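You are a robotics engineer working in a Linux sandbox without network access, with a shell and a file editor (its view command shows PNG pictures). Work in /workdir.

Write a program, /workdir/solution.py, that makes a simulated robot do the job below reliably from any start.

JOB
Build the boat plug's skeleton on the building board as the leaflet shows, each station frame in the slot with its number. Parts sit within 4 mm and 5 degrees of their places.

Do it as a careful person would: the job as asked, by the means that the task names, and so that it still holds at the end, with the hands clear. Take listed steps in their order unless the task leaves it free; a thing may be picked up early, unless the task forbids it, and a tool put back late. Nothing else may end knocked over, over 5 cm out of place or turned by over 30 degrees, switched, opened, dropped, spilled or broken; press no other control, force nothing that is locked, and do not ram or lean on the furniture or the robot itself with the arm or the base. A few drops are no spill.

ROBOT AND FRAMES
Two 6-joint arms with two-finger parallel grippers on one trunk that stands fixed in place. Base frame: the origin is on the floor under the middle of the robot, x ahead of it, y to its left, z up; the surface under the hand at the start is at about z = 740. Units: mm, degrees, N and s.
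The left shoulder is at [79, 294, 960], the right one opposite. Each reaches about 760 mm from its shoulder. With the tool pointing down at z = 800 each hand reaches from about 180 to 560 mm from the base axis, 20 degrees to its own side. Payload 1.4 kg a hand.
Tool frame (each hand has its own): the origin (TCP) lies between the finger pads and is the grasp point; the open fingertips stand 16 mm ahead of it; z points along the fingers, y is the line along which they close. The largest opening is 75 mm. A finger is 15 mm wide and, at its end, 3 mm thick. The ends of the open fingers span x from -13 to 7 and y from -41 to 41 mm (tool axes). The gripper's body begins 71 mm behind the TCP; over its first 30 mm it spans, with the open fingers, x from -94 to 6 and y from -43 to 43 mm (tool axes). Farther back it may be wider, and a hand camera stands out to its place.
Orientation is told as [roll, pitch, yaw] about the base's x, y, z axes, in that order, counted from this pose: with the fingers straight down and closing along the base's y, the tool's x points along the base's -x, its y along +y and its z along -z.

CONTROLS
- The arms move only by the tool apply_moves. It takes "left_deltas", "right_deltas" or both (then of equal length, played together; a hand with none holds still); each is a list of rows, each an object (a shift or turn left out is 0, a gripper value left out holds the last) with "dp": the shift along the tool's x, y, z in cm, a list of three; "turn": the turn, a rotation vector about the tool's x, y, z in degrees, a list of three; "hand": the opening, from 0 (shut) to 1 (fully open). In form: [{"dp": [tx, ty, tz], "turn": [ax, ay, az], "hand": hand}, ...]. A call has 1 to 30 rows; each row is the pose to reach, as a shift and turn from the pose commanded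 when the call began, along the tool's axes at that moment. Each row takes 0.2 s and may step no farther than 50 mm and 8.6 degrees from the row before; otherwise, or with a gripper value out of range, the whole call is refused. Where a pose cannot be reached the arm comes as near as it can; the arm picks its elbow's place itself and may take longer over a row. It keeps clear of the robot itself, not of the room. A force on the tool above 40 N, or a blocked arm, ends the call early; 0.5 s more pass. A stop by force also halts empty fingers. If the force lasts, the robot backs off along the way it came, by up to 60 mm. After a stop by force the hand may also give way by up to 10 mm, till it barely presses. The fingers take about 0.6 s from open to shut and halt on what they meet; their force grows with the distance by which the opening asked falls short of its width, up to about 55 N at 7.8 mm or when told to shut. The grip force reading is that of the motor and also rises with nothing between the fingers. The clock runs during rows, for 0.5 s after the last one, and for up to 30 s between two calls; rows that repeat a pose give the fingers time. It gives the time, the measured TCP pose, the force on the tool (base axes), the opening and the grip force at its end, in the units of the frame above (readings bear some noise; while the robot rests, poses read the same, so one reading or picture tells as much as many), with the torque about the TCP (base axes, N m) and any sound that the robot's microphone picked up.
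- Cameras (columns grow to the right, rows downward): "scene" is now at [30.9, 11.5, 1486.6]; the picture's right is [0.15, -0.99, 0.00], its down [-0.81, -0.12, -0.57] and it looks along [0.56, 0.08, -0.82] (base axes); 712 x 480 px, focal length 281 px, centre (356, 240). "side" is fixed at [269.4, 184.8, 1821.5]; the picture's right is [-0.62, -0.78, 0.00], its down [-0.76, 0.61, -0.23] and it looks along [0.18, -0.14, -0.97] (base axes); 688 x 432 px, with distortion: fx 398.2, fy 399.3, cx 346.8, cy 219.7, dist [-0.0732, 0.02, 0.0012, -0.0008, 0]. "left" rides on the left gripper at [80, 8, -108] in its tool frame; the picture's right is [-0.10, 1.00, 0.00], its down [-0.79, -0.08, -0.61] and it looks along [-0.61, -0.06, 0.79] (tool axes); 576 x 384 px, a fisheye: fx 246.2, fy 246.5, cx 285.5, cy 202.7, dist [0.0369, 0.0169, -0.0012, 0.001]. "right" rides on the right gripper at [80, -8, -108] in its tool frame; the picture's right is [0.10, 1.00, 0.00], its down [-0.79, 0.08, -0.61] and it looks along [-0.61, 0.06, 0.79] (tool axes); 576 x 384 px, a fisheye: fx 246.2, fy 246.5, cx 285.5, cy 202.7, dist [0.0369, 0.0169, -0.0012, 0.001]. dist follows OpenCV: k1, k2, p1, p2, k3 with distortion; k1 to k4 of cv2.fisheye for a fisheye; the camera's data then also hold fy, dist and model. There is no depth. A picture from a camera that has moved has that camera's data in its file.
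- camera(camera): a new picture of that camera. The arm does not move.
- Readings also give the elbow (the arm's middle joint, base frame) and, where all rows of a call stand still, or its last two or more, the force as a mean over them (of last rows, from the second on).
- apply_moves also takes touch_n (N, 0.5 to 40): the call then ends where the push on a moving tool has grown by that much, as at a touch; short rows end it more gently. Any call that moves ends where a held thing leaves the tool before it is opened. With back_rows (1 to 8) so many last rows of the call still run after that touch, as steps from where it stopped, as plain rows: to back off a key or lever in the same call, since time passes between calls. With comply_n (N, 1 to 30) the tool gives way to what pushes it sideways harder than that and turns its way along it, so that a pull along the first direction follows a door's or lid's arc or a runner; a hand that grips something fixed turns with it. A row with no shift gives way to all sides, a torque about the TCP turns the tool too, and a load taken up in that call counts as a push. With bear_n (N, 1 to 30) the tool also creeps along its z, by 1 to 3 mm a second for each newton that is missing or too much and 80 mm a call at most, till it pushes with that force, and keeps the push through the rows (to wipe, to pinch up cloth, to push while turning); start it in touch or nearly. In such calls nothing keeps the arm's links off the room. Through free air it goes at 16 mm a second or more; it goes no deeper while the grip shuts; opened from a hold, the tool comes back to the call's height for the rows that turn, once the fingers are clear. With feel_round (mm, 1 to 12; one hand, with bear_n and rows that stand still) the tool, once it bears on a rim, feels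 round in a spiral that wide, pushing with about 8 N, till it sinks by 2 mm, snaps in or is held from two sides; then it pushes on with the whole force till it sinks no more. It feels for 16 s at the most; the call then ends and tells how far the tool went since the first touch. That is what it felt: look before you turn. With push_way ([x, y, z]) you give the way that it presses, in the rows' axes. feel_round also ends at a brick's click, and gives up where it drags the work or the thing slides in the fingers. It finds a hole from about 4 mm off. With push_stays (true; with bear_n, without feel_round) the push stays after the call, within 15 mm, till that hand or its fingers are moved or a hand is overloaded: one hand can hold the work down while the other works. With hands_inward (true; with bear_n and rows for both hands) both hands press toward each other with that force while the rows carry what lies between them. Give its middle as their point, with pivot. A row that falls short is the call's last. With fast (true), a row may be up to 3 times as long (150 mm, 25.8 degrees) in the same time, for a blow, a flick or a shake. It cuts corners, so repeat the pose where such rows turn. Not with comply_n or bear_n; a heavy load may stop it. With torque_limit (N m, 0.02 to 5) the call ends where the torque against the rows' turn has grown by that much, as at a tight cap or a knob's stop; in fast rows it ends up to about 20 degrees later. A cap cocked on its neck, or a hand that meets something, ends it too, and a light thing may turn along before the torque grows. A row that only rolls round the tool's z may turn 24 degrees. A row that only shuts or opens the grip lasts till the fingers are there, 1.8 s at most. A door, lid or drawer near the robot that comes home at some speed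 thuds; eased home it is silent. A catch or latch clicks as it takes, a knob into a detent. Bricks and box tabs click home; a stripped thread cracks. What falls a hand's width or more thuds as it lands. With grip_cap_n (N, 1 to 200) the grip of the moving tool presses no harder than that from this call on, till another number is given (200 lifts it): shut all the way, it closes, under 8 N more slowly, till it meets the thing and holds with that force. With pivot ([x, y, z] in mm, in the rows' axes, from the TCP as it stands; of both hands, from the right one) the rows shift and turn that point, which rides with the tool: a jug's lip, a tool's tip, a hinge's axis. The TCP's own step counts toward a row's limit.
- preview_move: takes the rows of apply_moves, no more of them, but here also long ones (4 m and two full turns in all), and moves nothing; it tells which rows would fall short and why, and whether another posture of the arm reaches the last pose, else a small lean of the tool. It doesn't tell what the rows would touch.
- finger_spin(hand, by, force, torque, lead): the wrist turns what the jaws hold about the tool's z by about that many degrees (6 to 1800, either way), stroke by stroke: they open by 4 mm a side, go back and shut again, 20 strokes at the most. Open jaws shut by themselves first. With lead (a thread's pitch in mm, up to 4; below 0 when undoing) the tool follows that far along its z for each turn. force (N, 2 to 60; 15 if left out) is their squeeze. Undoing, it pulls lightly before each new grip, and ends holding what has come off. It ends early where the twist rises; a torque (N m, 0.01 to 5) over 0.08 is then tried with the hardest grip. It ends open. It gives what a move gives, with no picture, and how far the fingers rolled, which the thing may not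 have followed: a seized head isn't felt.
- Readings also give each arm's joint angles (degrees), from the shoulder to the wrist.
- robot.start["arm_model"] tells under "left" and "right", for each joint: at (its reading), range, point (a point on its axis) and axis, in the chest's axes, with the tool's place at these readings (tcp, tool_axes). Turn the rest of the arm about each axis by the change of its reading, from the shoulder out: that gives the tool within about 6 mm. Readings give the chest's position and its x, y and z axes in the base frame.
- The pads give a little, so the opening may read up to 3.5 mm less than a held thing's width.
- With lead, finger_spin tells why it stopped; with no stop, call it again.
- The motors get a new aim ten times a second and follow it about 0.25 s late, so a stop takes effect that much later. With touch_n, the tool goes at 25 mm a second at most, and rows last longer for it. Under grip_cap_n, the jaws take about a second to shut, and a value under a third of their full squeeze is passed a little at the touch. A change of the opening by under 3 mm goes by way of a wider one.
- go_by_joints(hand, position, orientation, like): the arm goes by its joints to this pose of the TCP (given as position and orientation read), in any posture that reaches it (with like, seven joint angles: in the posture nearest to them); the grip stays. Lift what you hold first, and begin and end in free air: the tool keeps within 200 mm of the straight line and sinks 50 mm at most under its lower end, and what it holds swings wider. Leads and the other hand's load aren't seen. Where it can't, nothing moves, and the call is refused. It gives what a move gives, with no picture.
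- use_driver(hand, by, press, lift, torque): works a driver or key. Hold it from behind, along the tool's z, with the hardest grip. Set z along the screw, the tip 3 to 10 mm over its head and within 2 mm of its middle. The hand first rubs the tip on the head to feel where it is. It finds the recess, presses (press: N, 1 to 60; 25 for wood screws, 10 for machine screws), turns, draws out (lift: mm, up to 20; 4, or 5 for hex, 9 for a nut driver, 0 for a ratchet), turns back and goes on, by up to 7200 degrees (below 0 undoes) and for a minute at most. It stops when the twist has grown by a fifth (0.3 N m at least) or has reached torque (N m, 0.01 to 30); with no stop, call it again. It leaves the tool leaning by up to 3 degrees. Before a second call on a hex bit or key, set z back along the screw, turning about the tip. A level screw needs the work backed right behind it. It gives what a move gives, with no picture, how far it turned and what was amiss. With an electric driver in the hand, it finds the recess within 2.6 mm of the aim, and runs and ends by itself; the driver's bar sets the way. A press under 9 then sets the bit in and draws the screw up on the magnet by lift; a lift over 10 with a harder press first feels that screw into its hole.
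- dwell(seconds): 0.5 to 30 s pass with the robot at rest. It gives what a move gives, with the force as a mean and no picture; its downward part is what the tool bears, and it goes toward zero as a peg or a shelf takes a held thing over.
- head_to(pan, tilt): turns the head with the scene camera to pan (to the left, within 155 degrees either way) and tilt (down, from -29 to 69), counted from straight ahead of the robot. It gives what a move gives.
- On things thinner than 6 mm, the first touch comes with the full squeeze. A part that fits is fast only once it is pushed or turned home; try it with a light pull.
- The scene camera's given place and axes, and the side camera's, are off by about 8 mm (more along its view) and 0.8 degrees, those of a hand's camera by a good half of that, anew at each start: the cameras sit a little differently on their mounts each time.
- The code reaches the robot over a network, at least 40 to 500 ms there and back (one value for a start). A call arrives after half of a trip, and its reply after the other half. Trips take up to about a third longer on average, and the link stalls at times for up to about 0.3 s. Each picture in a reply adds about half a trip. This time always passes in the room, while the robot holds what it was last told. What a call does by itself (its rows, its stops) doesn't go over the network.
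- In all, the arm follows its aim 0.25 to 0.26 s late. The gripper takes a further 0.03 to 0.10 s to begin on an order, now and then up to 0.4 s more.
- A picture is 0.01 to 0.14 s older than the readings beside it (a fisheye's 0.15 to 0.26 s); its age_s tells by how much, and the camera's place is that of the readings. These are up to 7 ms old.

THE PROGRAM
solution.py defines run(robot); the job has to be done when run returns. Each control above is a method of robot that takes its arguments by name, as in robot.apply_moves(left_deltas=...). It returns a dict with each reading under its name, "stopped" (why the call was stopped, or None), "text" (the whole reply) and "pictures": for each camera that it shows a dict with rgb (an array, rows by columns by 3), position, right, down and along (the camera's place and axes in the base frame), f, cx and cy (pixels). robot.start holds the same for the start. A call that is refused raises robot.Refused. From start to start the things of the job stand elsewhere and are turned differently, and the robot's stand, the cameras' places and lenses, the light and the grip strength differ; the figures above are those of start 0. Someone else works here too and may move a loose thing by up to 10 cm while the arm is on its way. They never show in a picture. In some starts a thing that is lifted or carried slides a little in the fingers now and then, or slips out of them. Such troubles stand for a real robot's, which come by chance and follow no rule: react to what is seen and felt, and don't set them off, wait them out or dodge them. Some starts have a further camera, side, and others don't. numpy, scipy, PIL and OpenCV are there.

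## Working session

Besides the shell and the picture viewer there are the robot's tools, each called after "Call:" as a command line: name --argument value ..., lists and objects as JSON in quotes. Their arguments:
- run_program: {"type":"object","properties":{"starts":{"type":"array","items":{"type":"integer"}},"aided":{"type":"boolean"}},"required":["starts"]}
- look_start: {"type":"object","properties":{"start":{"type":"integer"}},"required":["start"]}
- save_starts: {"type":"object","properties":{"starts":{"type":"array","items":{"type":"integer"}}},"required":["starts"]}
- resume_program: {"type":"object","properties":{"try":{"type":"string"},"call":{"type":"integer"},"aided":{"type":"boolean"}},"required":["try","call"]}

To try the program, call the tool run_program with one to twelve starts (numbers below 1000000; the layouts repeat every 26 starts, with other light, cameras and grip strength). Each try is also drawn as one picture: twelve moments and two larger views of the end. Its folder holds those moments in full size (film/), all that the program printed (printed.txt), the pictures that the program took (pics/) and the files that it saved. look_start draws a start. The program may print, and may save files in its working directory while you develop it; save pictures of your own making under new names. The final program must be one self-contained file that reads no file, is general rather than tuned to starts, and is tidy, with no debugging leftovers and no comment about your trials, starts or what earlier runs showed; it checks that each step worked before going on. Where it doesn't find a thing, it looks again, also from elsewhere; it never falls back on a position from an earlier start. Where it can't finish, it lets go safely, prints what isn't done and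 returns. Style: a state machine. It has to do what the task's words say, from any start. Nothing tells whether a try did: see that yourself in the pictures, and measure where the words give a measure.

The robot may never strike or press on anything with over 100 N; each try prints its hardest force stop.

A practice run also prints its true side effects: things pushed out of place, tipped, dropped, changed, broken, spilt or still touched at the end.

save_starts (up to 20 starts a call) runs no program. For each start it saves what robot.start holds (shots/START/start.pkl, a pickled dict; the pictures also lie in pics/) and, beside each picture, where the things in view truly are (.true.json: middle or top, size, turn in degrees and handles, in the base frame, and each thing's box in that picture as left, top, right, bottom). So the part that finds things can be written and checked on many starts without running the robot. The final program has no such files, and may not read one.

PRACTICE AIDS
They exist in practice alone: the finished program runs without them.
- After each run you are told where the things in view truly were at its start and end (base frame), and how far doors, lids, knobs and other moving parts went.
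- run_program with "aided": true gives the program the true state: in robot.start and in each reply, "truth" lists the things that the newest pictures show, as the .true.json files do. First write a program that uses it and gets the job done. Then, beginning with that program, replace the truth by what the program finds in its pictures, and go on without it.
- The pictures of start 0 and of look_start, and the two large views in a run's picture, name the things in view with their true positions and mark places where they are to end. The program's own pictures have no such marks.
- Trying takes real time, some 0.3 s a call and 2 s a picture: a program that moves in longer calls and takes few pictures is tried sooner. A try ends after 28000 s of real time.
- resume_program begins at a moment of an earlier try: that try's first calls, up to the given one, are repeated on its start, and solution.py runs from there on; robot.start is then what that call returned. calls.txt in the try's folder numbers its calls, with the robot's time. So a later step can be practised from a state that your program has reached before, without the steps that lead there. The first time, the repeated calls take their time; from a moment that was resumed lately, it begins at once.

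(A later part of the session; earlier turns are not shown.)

View /workdir/v/a.png

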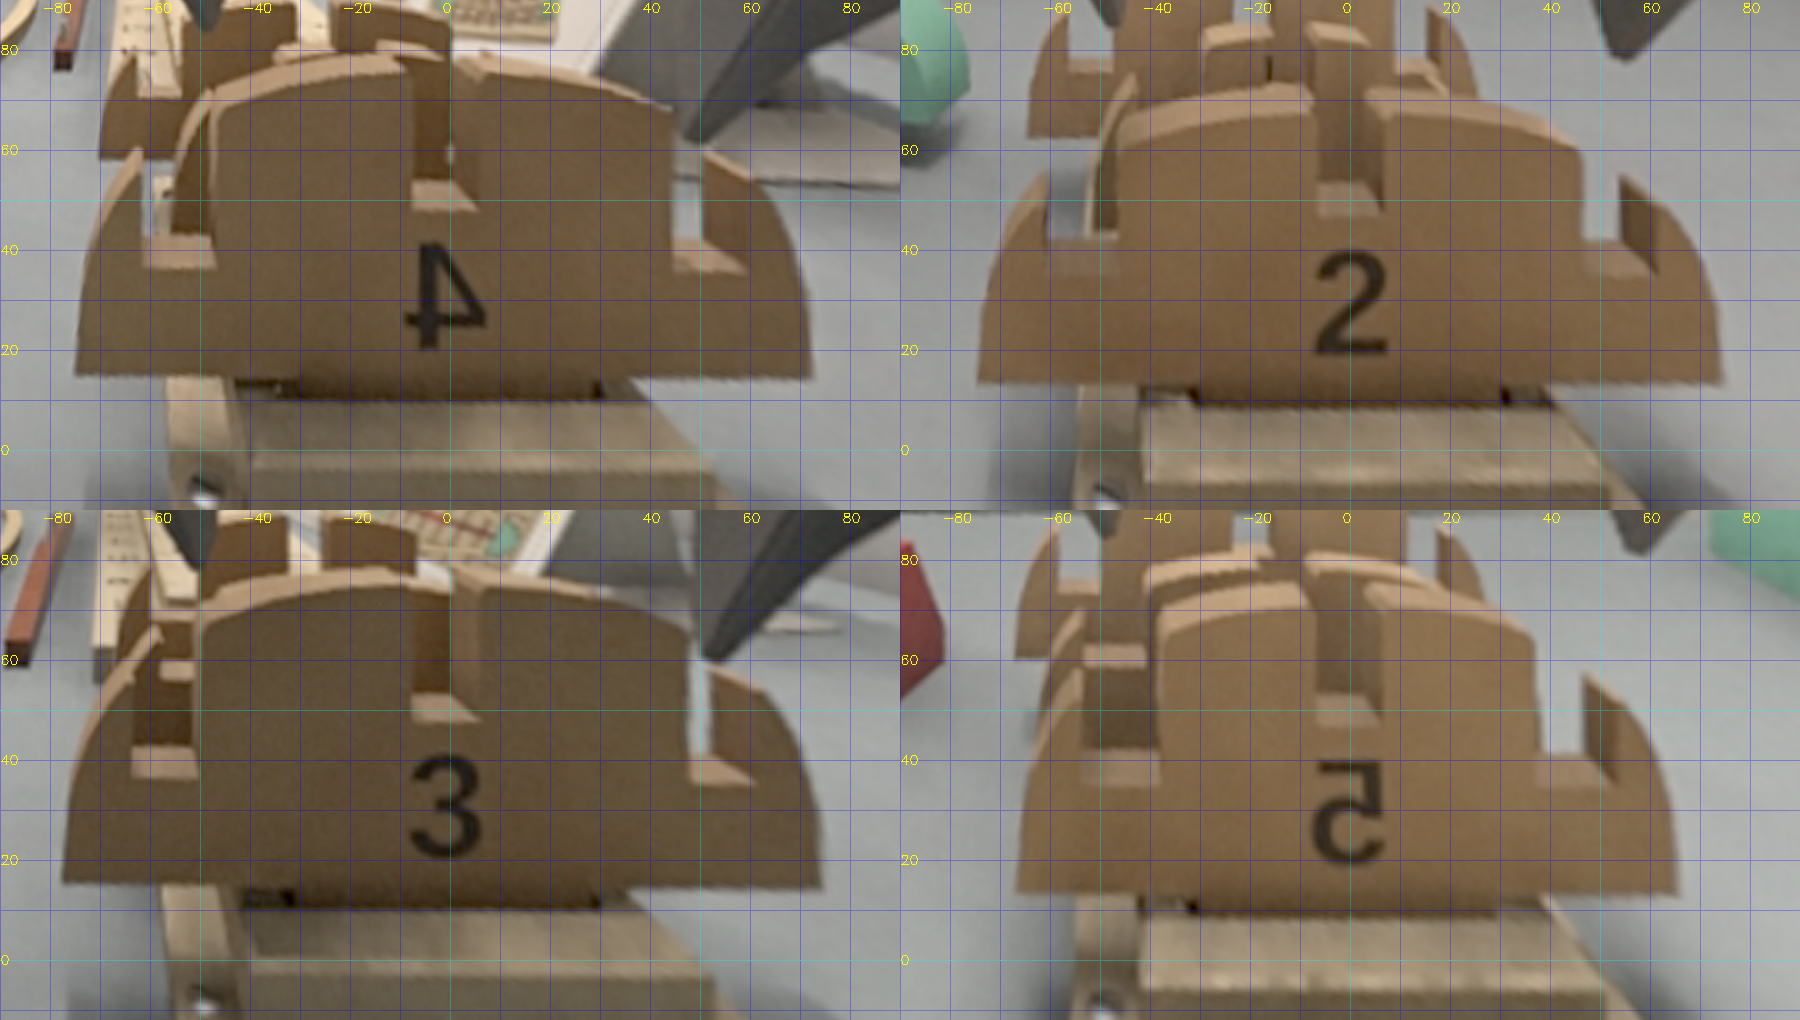

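View /workdir/v/b.png

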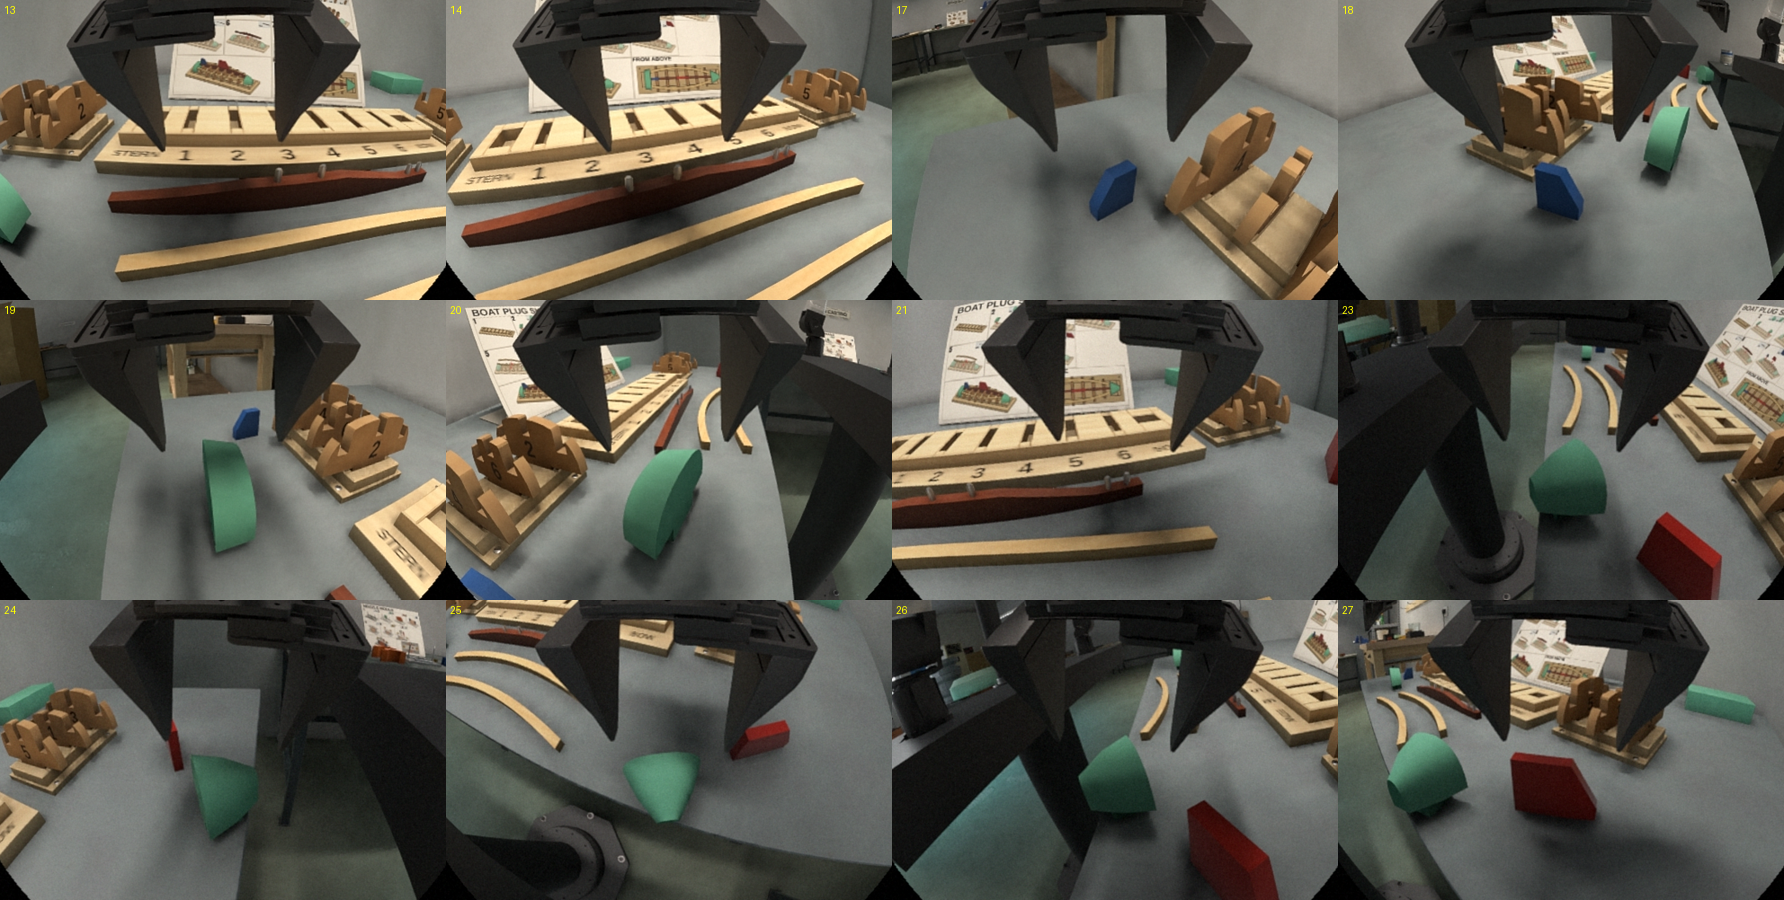

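```bash
cd /workdir && ls && wc -l src/* *.py && cat src/a_geom.py src/b_mesh.py
```

```text
Pboard.pkl
Pfing.pkl
Pfing2.pkl
Pfing3.pkl
base.py
calib13.pkl
cam.py
explore.py
k1.py
kin.py
lib.py
mdl.py
mont.py
pics
poses.pkl
runs
shots
solution.py
src
start0
sv.py
t1.py
t2.py
t3.py
t4.py
t5.py
tab.py
v
views.pkl
views.py
   68 src/a_geom.py
   74 src/b_mesh.py
  279 src/d_see.py
  135 src/e_arm.py
   27 base.py
   57 cam.py
   79 explore.py
   15 k1.py
   29 kin.py
   36 lib.py
   92 mdl.py
   12 mont.py
  109 solution.py
   13 sv.py
   13 t1.py
   15 t2.py
   33 t3.py
   34 t4.py
    5 t5.py
   11 tab.py
    7 views.py
 1143 total
import copy
import functools
import itertools
import math

import cv2
import numpy as np
from scipy.spatial.transform import Rotation

# ---------------------------------------------------------------------------
# Poses (4 x 4 matrices, mm and degrees)
# ---------------------------------------------------------------------------

DOWN = np.diag([-1.0, 1.0, -1.0])
UP = np.array([0.0, 0.0, 1.0])


def unit(v):
    return v / (np.linalg.norm(v, axis=-1, keepdims=True) + 1e-12)


def rot(vector):
    return cv2.Rodrigues(np.radians(np.asarray(vector, float)))[0]


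def rotvec(matrix):
    return np.degrees(Rotation.from_matrix(matrix[:3, :3]).as_rotvec())


def pose(position=(0, 0, 0), turn=(0, 0, 0)):
    """A pose from a position and a rotation vector or matrix."""
    T = np.eye(4)
    T[:3, :3] = rot(turn) if np.ndim(turn) == 1 else turn
    T[:3, 3] = position
    return T


def inv(T):
    return pose(-T[:3, 3] @ T[:3, :3], T[:3, :3].T)


def carry(T, points):
    return np.asarray(points, float) @ T[:3, :3].T + T[:3, 3]


def nudged(T, step):
    """T shifted and turned along its own axes."""
    return T @ pose(step[:3], step[3:])


def between(A, B):
    """The step, along A's axes, that nudges A to B."""
    D = inv(A) @ B
    return np.r_[D[:3, 3], rotvec(D)]


def shifted(T, shift):
    return pose(shift) @ T


def yaw_of(T):
    return math.degrees(math.atan2(T[1, 0] - T[0, 1], T[0, 0] + T[1, 1]))


def tilt_of(T):
    return math.degrees(math.acos(np.clip(T[2, 2], -1, 1)))


# ---------------------------------------------------------------------------
# Solids
# ---------------------------------------------------------------------------

COLOURS = {
    "table": (135, 145, 150), "pine": (228, 200, 152), "pit": (160, 140, 106),
    "brown": (190, 132, 78), "green": (105, 195, 150), "mahogany": (150, 72, 56),
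    "red": (190, 52, 44), "blue": (48, 92, 175), "steel": (200, 200, 200),
    "black": (52, 52, 52),
}


def triangulate(points):
    """Ear clipping of a flat polygon; gives triples of indices."""
    normal = np.cross(points, np.roll(points, -1, 0)).sum(0)
    left, triangles = list(range(len(points))), []
    while len(left) > 3:
        for k in range(len(left)):
            ear = [left[k - 1], left[k], left[(k + 1) % len(left)]]
            a, b, c = points[ear]
            rest = points[[i for i in left if i not in ear]]
            inside = np.all([np.cross(v - u, rest - u) @ normal > -1e-6
                             for u, v in ((a, b), (b, c), (c, a))], 0)
            if np.cross(b - a, c - b) @ normal > 0 and not inside.any():
                break
        triangles.append(ear)
        left.pop(k)
    return triangles + [left]


def box(x, y, z, colour):
    return [[(x[0], y[0], h), (x[1], y[0], h), (x[1], y[1], h), (x[0], y[1], h)] for h in z], colour


def plate(outline, across, thickness, colour):
    """An upright plate; `across` is the axis (0 or 1) of its thickness."""
    return [[(t, u, z) if across == 0 else (u, t, z) for u, z in outline]
            for t in (-thickness / 2, thickness / 2)], colour


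class Shape:
    """A union of solids, each a stack of rings with a colour."""

    def __init__(self, solids):
        vertices, faces, colours = [], [], []
        for rings, colour in solids:
            rings = np.array(rings, float)
            area = np.cross(rings[0], np.roll(rings[0], -1, 0)).sum(0)
            if area @ (rings[1] - rings[0]).mean(0) < 0:
                rings = rings[:, ::-1]
            index = len(vertices) + np.arange(rings[..., 0].size).reshape(rings.shape[:2])
            vertices += list(rings.reshape(-1, 3))
            own = [list(index[0, ::-1]), list(index[-1])]
            for a, b in zip(index, index[1:]):
                own += [[a[k - 1], a[k], b[k], b[k - 1]] for k in range(len(a))]
            faces += own
            colours += [np.log(COLOURS[colour])] * len(own)
        self.vertices = V = np.array(vertices)
        self.normals = unit(np.array([np.cross(V[f], np.roll(V[f], -1, 0)).sum(0) for f in faces]))
        self.anchors = np.array([V[f].mean(0) for f in faces])
        self.colours = np.array(colours)
        triangles, sides = [], {}
        for n, f in enumerate(faces):
            parts = triangulate(V[f]) if len(f) > 4 else [(0, 1, 2), (0, 2, 3)][:len(f) - 2]
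            triangles += [[f[i] for i in t] + [n] for t in parts]
            for k in range(len(f)):
                sides.setdefault(tuple(sorted((f[k - 1], f[k]))), []).append(n)
        self.triangles = np.array(triangles)
        self.edges = np.array([[*ends, *pair] for ends, pair in sides.items()])
        self.sharp = (self.normals[self.edges[:, 2]] * self.normals[self.edges[:, 3]]).sum(1) < 0.8
        self.low, self.high = V.min(0), V.max(0)
        self.middle = (self.low + self.high) / 2
```

```bash
cd /workdir && cat src/d_see.py src/e_arm.py
```

```text
# ---------------------------------------------------------------------------
# Pictures, and the fitting of shapes to their edges
# ---------------------------------------------------------------------------

TONES = np.array([[1, 1, 1], [1.5, 0, -1.5], [-1, 2, -1]]).T / [3, 2, 2]


class Picture:
    """A picture with its lens; `tones` holds log brightness and two log colour ratios."""

    def __init__(self, data):
        self.rgb = np.asarray(data["rgb"])
        self.focal = np.array([data["f"], data.get("fy", data["f"])])
        self.centre = np.array([data["cx"], data["cy"]]) - 0.5
        self.fisheye = data.get("model") == "fisheye"
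        self.dist = np.array(data.get("dist", np.zeros(5)), float)
        u, _, v = np.linalg.svd(np.array([data["right"], data["down"], data["along"]]).T)
        self.told = pose(data["position"], u @ v)
        self.tones = (np.log(self.rgb + 12.0) @ TONES).astype(np.float32)
        self.soft = cv2.GaussianBlur(self.rgb.astype(np.float32), (0, 0), 0.6)
        self.slopes = {}

    def project(self, points):
        x, y, z = np.moveaxis(points, -1, 0)
        k = self.dist
        if self.fisheye:
            r = np.hypot(x, y) + 1e-9
            angle = np.arctan2(r, z)
            a = np.minimum(angle ** 2, 2.5)
            gain = angle * (1 + a * (k[0] + a * (k[1] + a * (k[2] + a * k[3])))) / r
            u, v = x * gain, y * gain
        else:
            u, v = x / np.maximum(z, 1e-3), y / np.maximum(z, 1e-3)
            a = np.minimum(u * u + v * v, 2.5)
            gain = 1 + a * (k[0] + a * (k[1] + a * k[4]))
            u, v = (u * gain + 2 * k[2] * u * v + k[3] * (a + 2 * u * u),
                    v * gain + k[2] * (a + 2 * v * v) + 2 * k[3] * u * v)
        return np.stack([u, v], -1) * self.focal + self.centre

    def rays(self, pixels):
        flat = (np.asarray(pixels, float) - self.centre) / self.focal
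        aim = flat.copy()
        for _ in range(8):
            if self.fisheye:
                angle = np.linalg.norm(aim, axis=-1, keepdims=True) + 1e-9
                rays = np.concatenate([aim * np.sin(angle) / angle, np.cos(angle)], -1)
            else:
                rays = unit(np.concatenate([aim, np.ones_like(aim[..., :1])], -1))
            aim += flat - (self.project(rays) - self.centre) / self.focal
        return rays

    def shows(self, points, margin=6):
        pixels = self.project(points)
        inside = ((pixels > margin) & (pixels < np.array(self.rgb.shape[1::-1]) - margin)).all(-1)
        return inside & (unit(points)[..., 2] > (0.46 if self.fisheye else 0.3))

    def slope(self, pixels, normals, blur):
        """The change of the tones along the normals, at pixels of shape (points, places, 2)."""
        if blur not in self.slopes:
            soft = cv2.GaussianBlur(self.tones, (0, 0), blur)
            gain = 2.5 * math.hypot(blur, 0.9) / 8
            self.slopes[blur] = [cv2.Sobel(soft, -1, i, 1 - i, scale=gain) for i in (1, 0)]
        grid = pixels.astype(np.float32)
        gx, gy = (cv2.remap(g, grid, None, cv2.INTER_LINEAR) for g in self.slopes[blur])
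        return gx * normals[:, None, :1] + gy * normals[:, None, 1:]

    def edge_offset(self, pixels, normals):
        """How far along the normals the colour changes fastest, for edges within a pixel or so."""
        offsets = np.arange(-2.0, 2.1, 0.5)
        grid = (pixels[:, None] + offsets[:, None] * normals[:, None]).astype(np.float32)
        values = cv2.remap(self.soft, grid, None, cv2.INTER_CUBIC)
        change = values[:, 2:] - values[:, :-2]
        change = (change * change[:, 3:4]).sum(-1)
        best = change[:, 1:-1].argmax(1) + 1
        before, here, after = (change[np.arange(len(best)), best + k] for k in (-1, 0, 1))
        fine = 0.25 * (after - before) / np.maximum(2 * here - before - after, 1e-6)
        return offsets[best + 1] + np.clip(fine, -0.25, 0.25)


def cast(rays, scene, up):
    """Depth and expected tones along rays; the scene lists (shape, pose in the camera)."""
    depth = np.full(len(rays), 1e6)
    tones = np.tile(np.log(COLOURS["table"]) @ TONES, (len(rays), 1))
    for shape, T in scene:
        V = carry(T, shape.vertices)
        centre = carry(T, shape.middle)
        radius, distance = np.linalg.norm(shape.high - shape.middle), np.linalg.norm(centre)
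        spread = math.sqrt(1 - (radius / distance) ** 2) if distance > radius else -1
        near = np.flatnonzero(rays @ centre / distance >= spread)
        a, b, c = (V[shape.triangles[:, k]] for k in range(3))
        normal = np.cross(b - a, c - a)
        height = (normal * a).sum(1)
        front = np.flatnonzero(height < -1e-6)
        if not len(near) or not len(front):
            continue
        hit = np.ones((len(near), len(front)), bool)
        for u, v in ((a, b), (b, c), (c, a)):
            hit &= rays[near].astype(np.float32) @ np.cross(u[front], v[front]).T.astype(np.float32) <= 0
        ray, triangle = np.nonzero(hit)
        ray, triangle = near[ray], front[triangle]
        far = height[triangle] / np.minimum((rays[ray] * normal[triangle]).sum(1), -1e-9)
        np.minimum.at(depth, ray, far)
        first = far <= depth[ray]
        face = shape.triangles[triangle[first], 3]
        light = 0.55 + 0.45 * np.clip(shape.normals[face] @ (up @ T[:3, :3]), -0.3, 1)
        tones[ray[first]] = (shape.colours[face] + np.log(light)[:, None]) @ TONES
    return depth, tones


class Outline:
    """Points on the edges of some bodies that a picture should show, with the step in tone there.

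    `bodies` lists (shape, pose) in the frame whose pose in the camera is T; `others` lists
    (shape, pose in the camera) of what else may stand before or behind them.
    """

    def __init__(self, picture, bodies, T, others, up, spacing=3.0):
        points, tangents, self.source = [], [], []
        for n, (shape, B) in enumerate(bodies):
            M = T @ B
            facing = ((shape.anchors - inv(M)[:3, 3]) * shape.normals).sum(1) < 0
            one, two = facing[shape.edges[:, 2]], facing[shape.edges[:, 3]]
            ends = shape.edges[(one != two) | (shape.sharp & one), :2]
            a, b = (carry(M, shape.vertices[ends[:, k]]) for k in (0, 1))
            length = np.linalg.norm(unit(a) - unit(b), axis=1) * picture.focal[0]
            count = np.diff(np.round(np.r_[0, np.cumsum(length / spacing)])).astype(int)
            edge = np.repeat(np.arange(len(ends)), count)
            share = (np.arange(len(edge)) - (np.cumsum(count) - count)[edge] + 0.5) / count[edge]
            points.append(a[edge] + (b - a)[edge] * share[:, None])
            tangents.append(unit(b - a)[edge])
            self.source.append(np.c_[np.full(len(edge), n), ends[edge], share])
        P, tangent, source = map(np.concatenate, (points, tangents, self.source))
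        keep = picture.shows(P)
        P, tangent, source = P[keep], tangent[keep], source[keep]
        ray = unit(P)
        side = unit(np.cross(tangent, ray))
        offsets = np.array([-1.7, -0.08, 0.08, 1.7])[:, None, None] / picture.focal[0]
        scene = [(shape, T @ B) for shape, B in bodies] + list(others)
        depth, tones = cast(unit(ray + offsets * side).reshape(-1, 3), scene, up)
        depth, tones = depth.reshape(4, -1), tones.reshape(4, -1, 3)
        step = tones[2] - tones[1]
        size = np.linalg.norm(step, axis=1)
        blend = np.maximum(np.linalg.norm(tones[0] - tones[1], axis=1),
                           np.linalg.norm(tones[3] - tones[2], axis=1))
        keep = (depth[1:3].min(0) > np.linalg.norm(P, axis=1) - 1.2) & (size > 0.16) & (blend < 0.4 * size)
        P, tangent, side = P[keep], tangent[keep], side[keep]
        pixels = picture.project(P)
        along = unit(picture.project(P + 0.1 * tangent) - pixels)
        across = picture.project(P + 0.1 * side) - pixels
        self.normals = unit(across - along * (across * along).sum(1, keepdims=True))
        self.points, self.step, self.source = carry(inv(T), P), step[keep], source[keep]
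        self.picture = picture

    def __len__(self):
        return len(self.points)

    def thinned(self, count):
        few, stride = copy.copy(self), 1 + len(self) // count
        few.points, few.normals, few.step = self.points[::stride], self.normals[::stride], self.step[::stride]
        return few

    def pixels(self, T):
        return self.picture.project(carry(T, self.points))

    def response(self, pixels, blur):
        """How well the picture at these pixels looks like each point's edge, from 0 to 1."""
        slope = self.picture.slope(pixels, self.normals, blur)
        tint = np.linalg.norm(self.step[:, 1:], axis=1)[:, None]
        colour = (slope[..., 1:] * unit(self.step[:, None, 1:])).sum(-1)
        bright = slope[..., 0] * np.sign(self.step[:, None, 0])
        tinted = np.maximum(colour, 0)
        tinted = tinted + np.minimum(np.abs(bright), 2 * tinted)
        strength = np.where(tint > 0.15, tinted / (0.2 + tint), np.maximum(bright, 0) / 0.3)
        return strength / (strength + 0.5)

    def match(self, T, reach):
        """For each point the best edge within reach: its place along the normal, and a weight."""
        pixels = self.pixels(T)
        offsets = np.arange(-reach - 1, reach + 1.01, 0.5)
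        seen = self.response(pixels[:, None] + offsets[:, None] * self.normals[:, None], 0.6)
        before, here, after = seen[:, :-2], seen[:, 1:-1], seen[:, 2:]
        peaks = np.where((here >= before) & (here > after), here, 0)
        best = (peaks * np.exp(-0.5 * (offsets[1:-1] / reach) ** 2)).argmax(1)
        weight = np.clip((peaks[np.arange(len(best)), best] - 0.2) / 0.3, 0, 1)
        coarse = pixels + offsets[1:-1][best, None] * self.normals
        return (coarse * self.normals).sum(1) + self.picture.edge_offset(coarse, self.normals), weight

    def misses(self, T, found):
        return (self.pixels(T) * self.normals).sum(1) - found


class Fit:
    """The pose in the camera that best lays some bodies' edges on a picture.

    The search starts from `guess`, whose uncertainty along its own axes is `spread` (6 x 6).
    It leaves `pose`, `step` (from the guess), `cov`, `count` (edge points in view) and `score`
    (the share of them that lie on a fitting edge).
    """

    def __init__(self, picture, bodies, guess, spread, others, up, spacing=3.0):
        self.guess, self.stiffness = guess, np.linalg.inv(spread)
        self.pose, self.step, self.cov, self.score = guess, np.zeros(6), spread, 0.0
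        outline = Outline(picture, bodies, guess, others, up, spacing)
        self.outline, self.count = outline, len(outline)
        if self.count < 8:
            return
        motion = self.motion(outline, self.step)
        wander = math.sqrt(np.einsum("nai,ij,naj->", motion, spread, motion) / (2 * self.count))
        starts = [self.step] + (self.search(outline, motion, spread, wander) if wander > 1.2 else [])
        results = []
        for step in starts:
            for reach in (6, 4, 3) if wander > 3 else (3,):
                step = self.improve(outline, step, reach)[0]
            if any(np.abs(motion @ (step - r[1])).mean() < 0.4 for r in results):
                continue
            fresh = Outline(picture, bodies, nudged(guess, step), others, up, spacing)
            if len(fresh) < 8:
                continue
            for reach in (2.5, 2, 1.5):
                step, cov, score = self.improve(fresh, step, reach)
            results.append((score - 0.004 * step @ self.stiffness @ step, step, cov, score, fresh))
        if results:
            _, self.step, self.cov, self.score, self.outline = max(results, key=lambda r: r[0])
            self.pose, self.count = nudged(guess, self.step), len(self.outline)

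    def motion(self, outline, step):
        """How each point's pixel moves with each of the step's six parts."""
        here = outline.pixels(nudged(self.guess, step))
        return np.stack([outline.pixels(nudged(self.guess, step + 0.01 * e)) - here
                         for e in np.eye(6)], -1) / 0.01

    def search(self, outline, motion, spread, wander):
        """Steps to start from: the best shifts across the picture of some likely poses."""
        mean = motion.mean(0)
        gain = spread @ mean.T @ np.linalg.inv(mean @ spread @ mean.T + 0.01 * np.eye(2))
        rest = spread - gain @ mean @ spread
        values, vectors = np.linalg.eigh(rest)
        root = vectors * np.sqrt(np.maximum(values, 0))
        _, sizes, ways = np.linalg.svd((motion @ root).reshape(-1, 6), full_matrices=False)
        sizes /= math.sqrt(len(motion))
        levels = [np.linspace(-2, 2, 2 * min(int(s / 1.2), n) + 1) * (s >= 1.2)
                  for s, n in zip(sizes, (3, 2, 1))]
        radius = min(3 * wander, 60)
        line = np.linspace(-radius, radius, 2 * int(radius / (3.0 if wander > 5 else 1.5)) + 1)
        shifts = np.stack(np.meshgrid(line, line), -1).reshape(-1, 2)
        few = outline.thinned(150)
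        tried = []
        for level in itertools.product(*levels):
            step = root @ ways[:3].T @ level
            pixels = few.pixels(nudged(self.guess, step))
            seen = few.response(pixels[:, None] + shifts, 1.8 if wander > 5 else 1.0).mean(0)
            seen -= 0.004 * ((shifts ** 2).sum(1) / wander ** 2 + np.dot(level, level))
            tried.append((seen.max(), step, pixels + shifts[seen.argmax()]))
        starts = []
        for _, step, target in sorted(tried, key=lambda t: -t[0])[:3]:
            for _ in range(2):
                J = self.motion(few, step).reshape(-1, 6)
                miss = (few.pixels(nudged(self.guess, step)) - target).ravel()
                step = step - np.linalg.solve(J.T @ J / 25 + self.stiffness,
                                              J.T @ miss / 25 + self.stiffness @ step)
            starts.append(step)
        return starts

    def improve(self, outline, step, reach):
        found, weight = outline.match(nudged(self.guess, step), reach)
        J = (self.motion(outline, step) * outline.normals[..., None]).sum(1)
        noise = 0.25 * max(1.0, len(outline) / 70)
        for _ in range(3):
            miss = outline.misses(nudged(self.guess, step), found)
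            trust = weight / (1 + (miss / (0.45 * reach)) ** 2) ** 2 / noise
            H = J.T @ (J * trust[:, None]) + self.stiffness
            step = step - np.linalg.solve(H, J.T @ (trust * miss) + self.stiffness @ step)
        return step, np.linalg.inv(H), float(np.mean(weight * np.exp(-0.5 * (miss / 0.8) ** 2)))


def spread_of(*deviations):
    return np.diag(np.square(deviations, dtype=float))


# ---------------------------------------------------------------------------
# The arms: kinematics, and what lies between their readings and the truth
# ---------------------------------------------------------------------------

SIDES = {"left": 1, "right": -1}
UPPER_ARM, FOREARM, WRIST_LINK = 264.0, math.hypot(245, 60), 74.0
FOREARM_BEND = math.atan2(60, 245)
WRIST_TO_TCP = np.array([44.0, 0.0, 166.3])
JOINT_LOW = np.array([-148, -88, 22, -88, 2, -118.0])
JOINT_HIGH = np.array([173, 118, 165, 88, 178, 118.0])


def arm_links(side, q):
    """The shoulder, elbow, wrist and hand points, and the tool's pose, at joint angles q."""
    A = rot([0, 0, -side * q[0]])
    points = [np.array([60, 300 * side, 960]) + A @ [20, 0, 0]]
    for angle, link in ((q[1], (0, 0, UPPER_ARM)), (q[2] - 90, (245, 0, 60)), (q[3] - 90, (0, 0, -WRIST_LINK))):
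        A = A @ rot([0, angle, 0])
        points.append(points[-1] + A @ link)
    A = A @ rot([side * (q[4] - 90), 0, 0]) @ rot([0, 0, side * q[5]]) @ DOWN
    return np.array(points), pose(points[-1] + A @ WRIST_TO_TCP, A)


def forward(side, q):
    return arm_links(side, q)[1]


def joints_for(side, T):
    """Joint angles for a tool pose, and how far (degrees) they stay from their limits."""
    x, y, z = T[:3, 3] - T[:3, :3] @ WRIST_TO_TCP - (60, 300 * side, 960)
    swing = math.atan2(y, x)
    M = rot([0, 0, -math.degrees(swing)]) @ T[:3, :3] @ DOWN
    pitch = math.atan2(M[0, 2], M[2, 2])
    out = math.hypot(x, y) + WRIST_LINK * math.sin(pitch) - 20
    z += WRIST_LINK * math.cos(pitch)
    fold = (out ** 2 + z ** 2 - UPPER_ARM ** 2 - FOREARM ** 2) / (2 * UPPER_ARM * FOREARM)
    elbow = math.acos(min(1.0, max(-1.0, fold)))
    lean = math.atan2(out, z) - math.atan2(FOREARM * math.sin(elbow), UPPER_ARM + FOREARM * math.cos(elbow))
    elbow += FOREARM_BEND
    q = np.degrees([-side * swing, lean, elbow, pitch - lean - elbow + math.pi,
                    math.pi / 2 - side * math.asin(min(1.0, max(-1.0, M[1, 2]))),
                    side * math.atan2(M[1, 0], M[1, 1])])
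    return q, min((q - JOINT_LOW).min(), (JOINT_HIGH - q).min()) - 100 * max(0.0, fold - 1)


def read_pose(reply, hand):
    turn = Rotation.from_euler("xyz", reply[hand + "_orientation"], degrees=True).as_matrix()
    return pose(reply[hand + "_position"], turn @ DOWN)


class Calibration:
    """A Kalman filter for one arm's errors, in the frame that the board sets.

    Its state: joint offsets (6), offsets that belong to the present posture (6), sag under the
    arm's weight (4), the shift of the arm's foot (3) and of the camera on its mount (6).
    """

    LOCAL = np.array([0.08, 0.1, 0.15, 0.2, 0.2, 0.2])

    def __init__(self, side, mount):
        self.side, self.nominal = side, mount
        self.state = np.zeros(25)
        self.state[12:16] = -0.04, -0.35, -0.15, -0.8
        self.cov = spread_of(1, 1.2, 1.5, 2, 2, 3, *self.LOCAL, 0.1, 0.2, 0.3, 0.4,
                             8, 8, 6, 4.5, 3.5, 5, 0.4, 0.4, 0.4)
        self.posture = None

    def loads(self, q):
        """The weight's torque on the four joints that bear it, roughly in N m."""
        points, tool = arm_links(self.side, q)
        masses = np.array([points[1], points[2], carry(tool, (-44, 0, -120))])
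        lever = np.array([[1.5, 1, 1], [0, 1, 1], [0, 0, 1], [0, 0, 1]])[..., None] * (masses - points[:, None])
        across = rot([0, 0, -self.side * q[0]])[:, 1]
        axes = [across] * 3 + [self.side * unit(np.cross(tool[:3, 2], across))]
        return (np.cross(lever.sum(1), UP) * axes).sum(1) / 100

    def tool(self, q, state=None):
        """The tool's true pose at the read joint angles q."""
        x = self.state if state is None else state
        true = q + x[:6] + x[6:12]
        true[1:5] += x[12:16] * self.loads(q)
        return shifted(forward(self.side, true), x[16:19])

    def joints(self, T):
        """The joint readings at which the tool truly has pose T, and their margin."""
        true, margin = joints_for(self.side, shifted(T, -self.state[16:19]))
        q = true - self.state[:6] - self.state[6:12]
        q[1:5] -= self.state[12:16] * self.loads(q)
        return q, min(margin + 2, (q - JOINT_LOW).min(), (JOINT_HIGH - q).min())

    def mount(self, state=None):
        x = self.state if state is None else state
        return pose(x[19:22], x[22:25]) @ self.nominal

    def camera(self, q, state=None):
        return self.tool(q, state) @ self.mount(state)

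    def arrive(self, q):
        """Forgets what belonged to the last posture, as far as the arm has left it."""
        if self.posture is not None:
            keep = np.ones(25)
            keep[6:12] = math.exp(-0.1 - np.linalg.norm(q - self.posture) / 40)
            self.state *= keep
            self.cov *= np.outer(keep, keep)
            self.cov[6:12, 6:12] += np.diag(self.LOCAL ** 2 * (1 - keep[6:12] ** 2))
        self.posture = q

    def expect(self, sight):
        """Where `sight(state)` should lie in the camera, how that hangs on the state, and its spread."""
        guess = sight(self.state)
        J = np.array([between(guess, sight(self.state + 0.01 * e)) for e in np.eye(25)]).T / 0.01
        return guess, J, J @ self.cov @ J.T + 1e-4 * np.eye(6)

    def learn(self, sight, J, spread, fit):
        gain = self.cov @ J.T @ np.linalg.inv(spread)
        for _ in range(3):
            self.state += gain @ (fit.step - between(fit.guess, sight(self.state)))
        self.cov -= gain @ (spread - fit.cov) @ gain.T


@functools.lru_cache(64)
def gripper_shapes(width):
    """The fingers, and the body above them, at an opening in mm."""
    sections = ((16, -6, 0, 2.9), (-10, -28, 0.6, 7.5), (-18.8, -36.6, 1.5, 11), (-49.3, -63, 2.9, 23.7))
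    fingers = [([[(6, s * (width / 2 + inner), z), (6, s * (width / 2 + outer), z),
                  (back, s * (width / 2 + 0.4 * inner + 0.6 * outer), z), (back, s * (width / 2 + inner), z)]
                 for z, back, inner, outer in sections], "black") for s in (1, -1)]
    roots = [([[(8, s * (width / 2 + 1), z), (8, s * (width / 2 + 29), z),
                (back, s * (width / 2 + 29), z), (back, s * (width / 2 + 1), z)]
               for z, back in ((-48, -64), (-62, -96), (-72, -96))], "black") for s in (1, -1)]
    span = max(48, width / 2 + 29)
    body = [box((-96, 9), (-span, span), (-100, -58), "black"), box((-80, -8), (-36, 36), (-200, -100), "black")]
    return Shape(fingers), Shape(roots + body)
```

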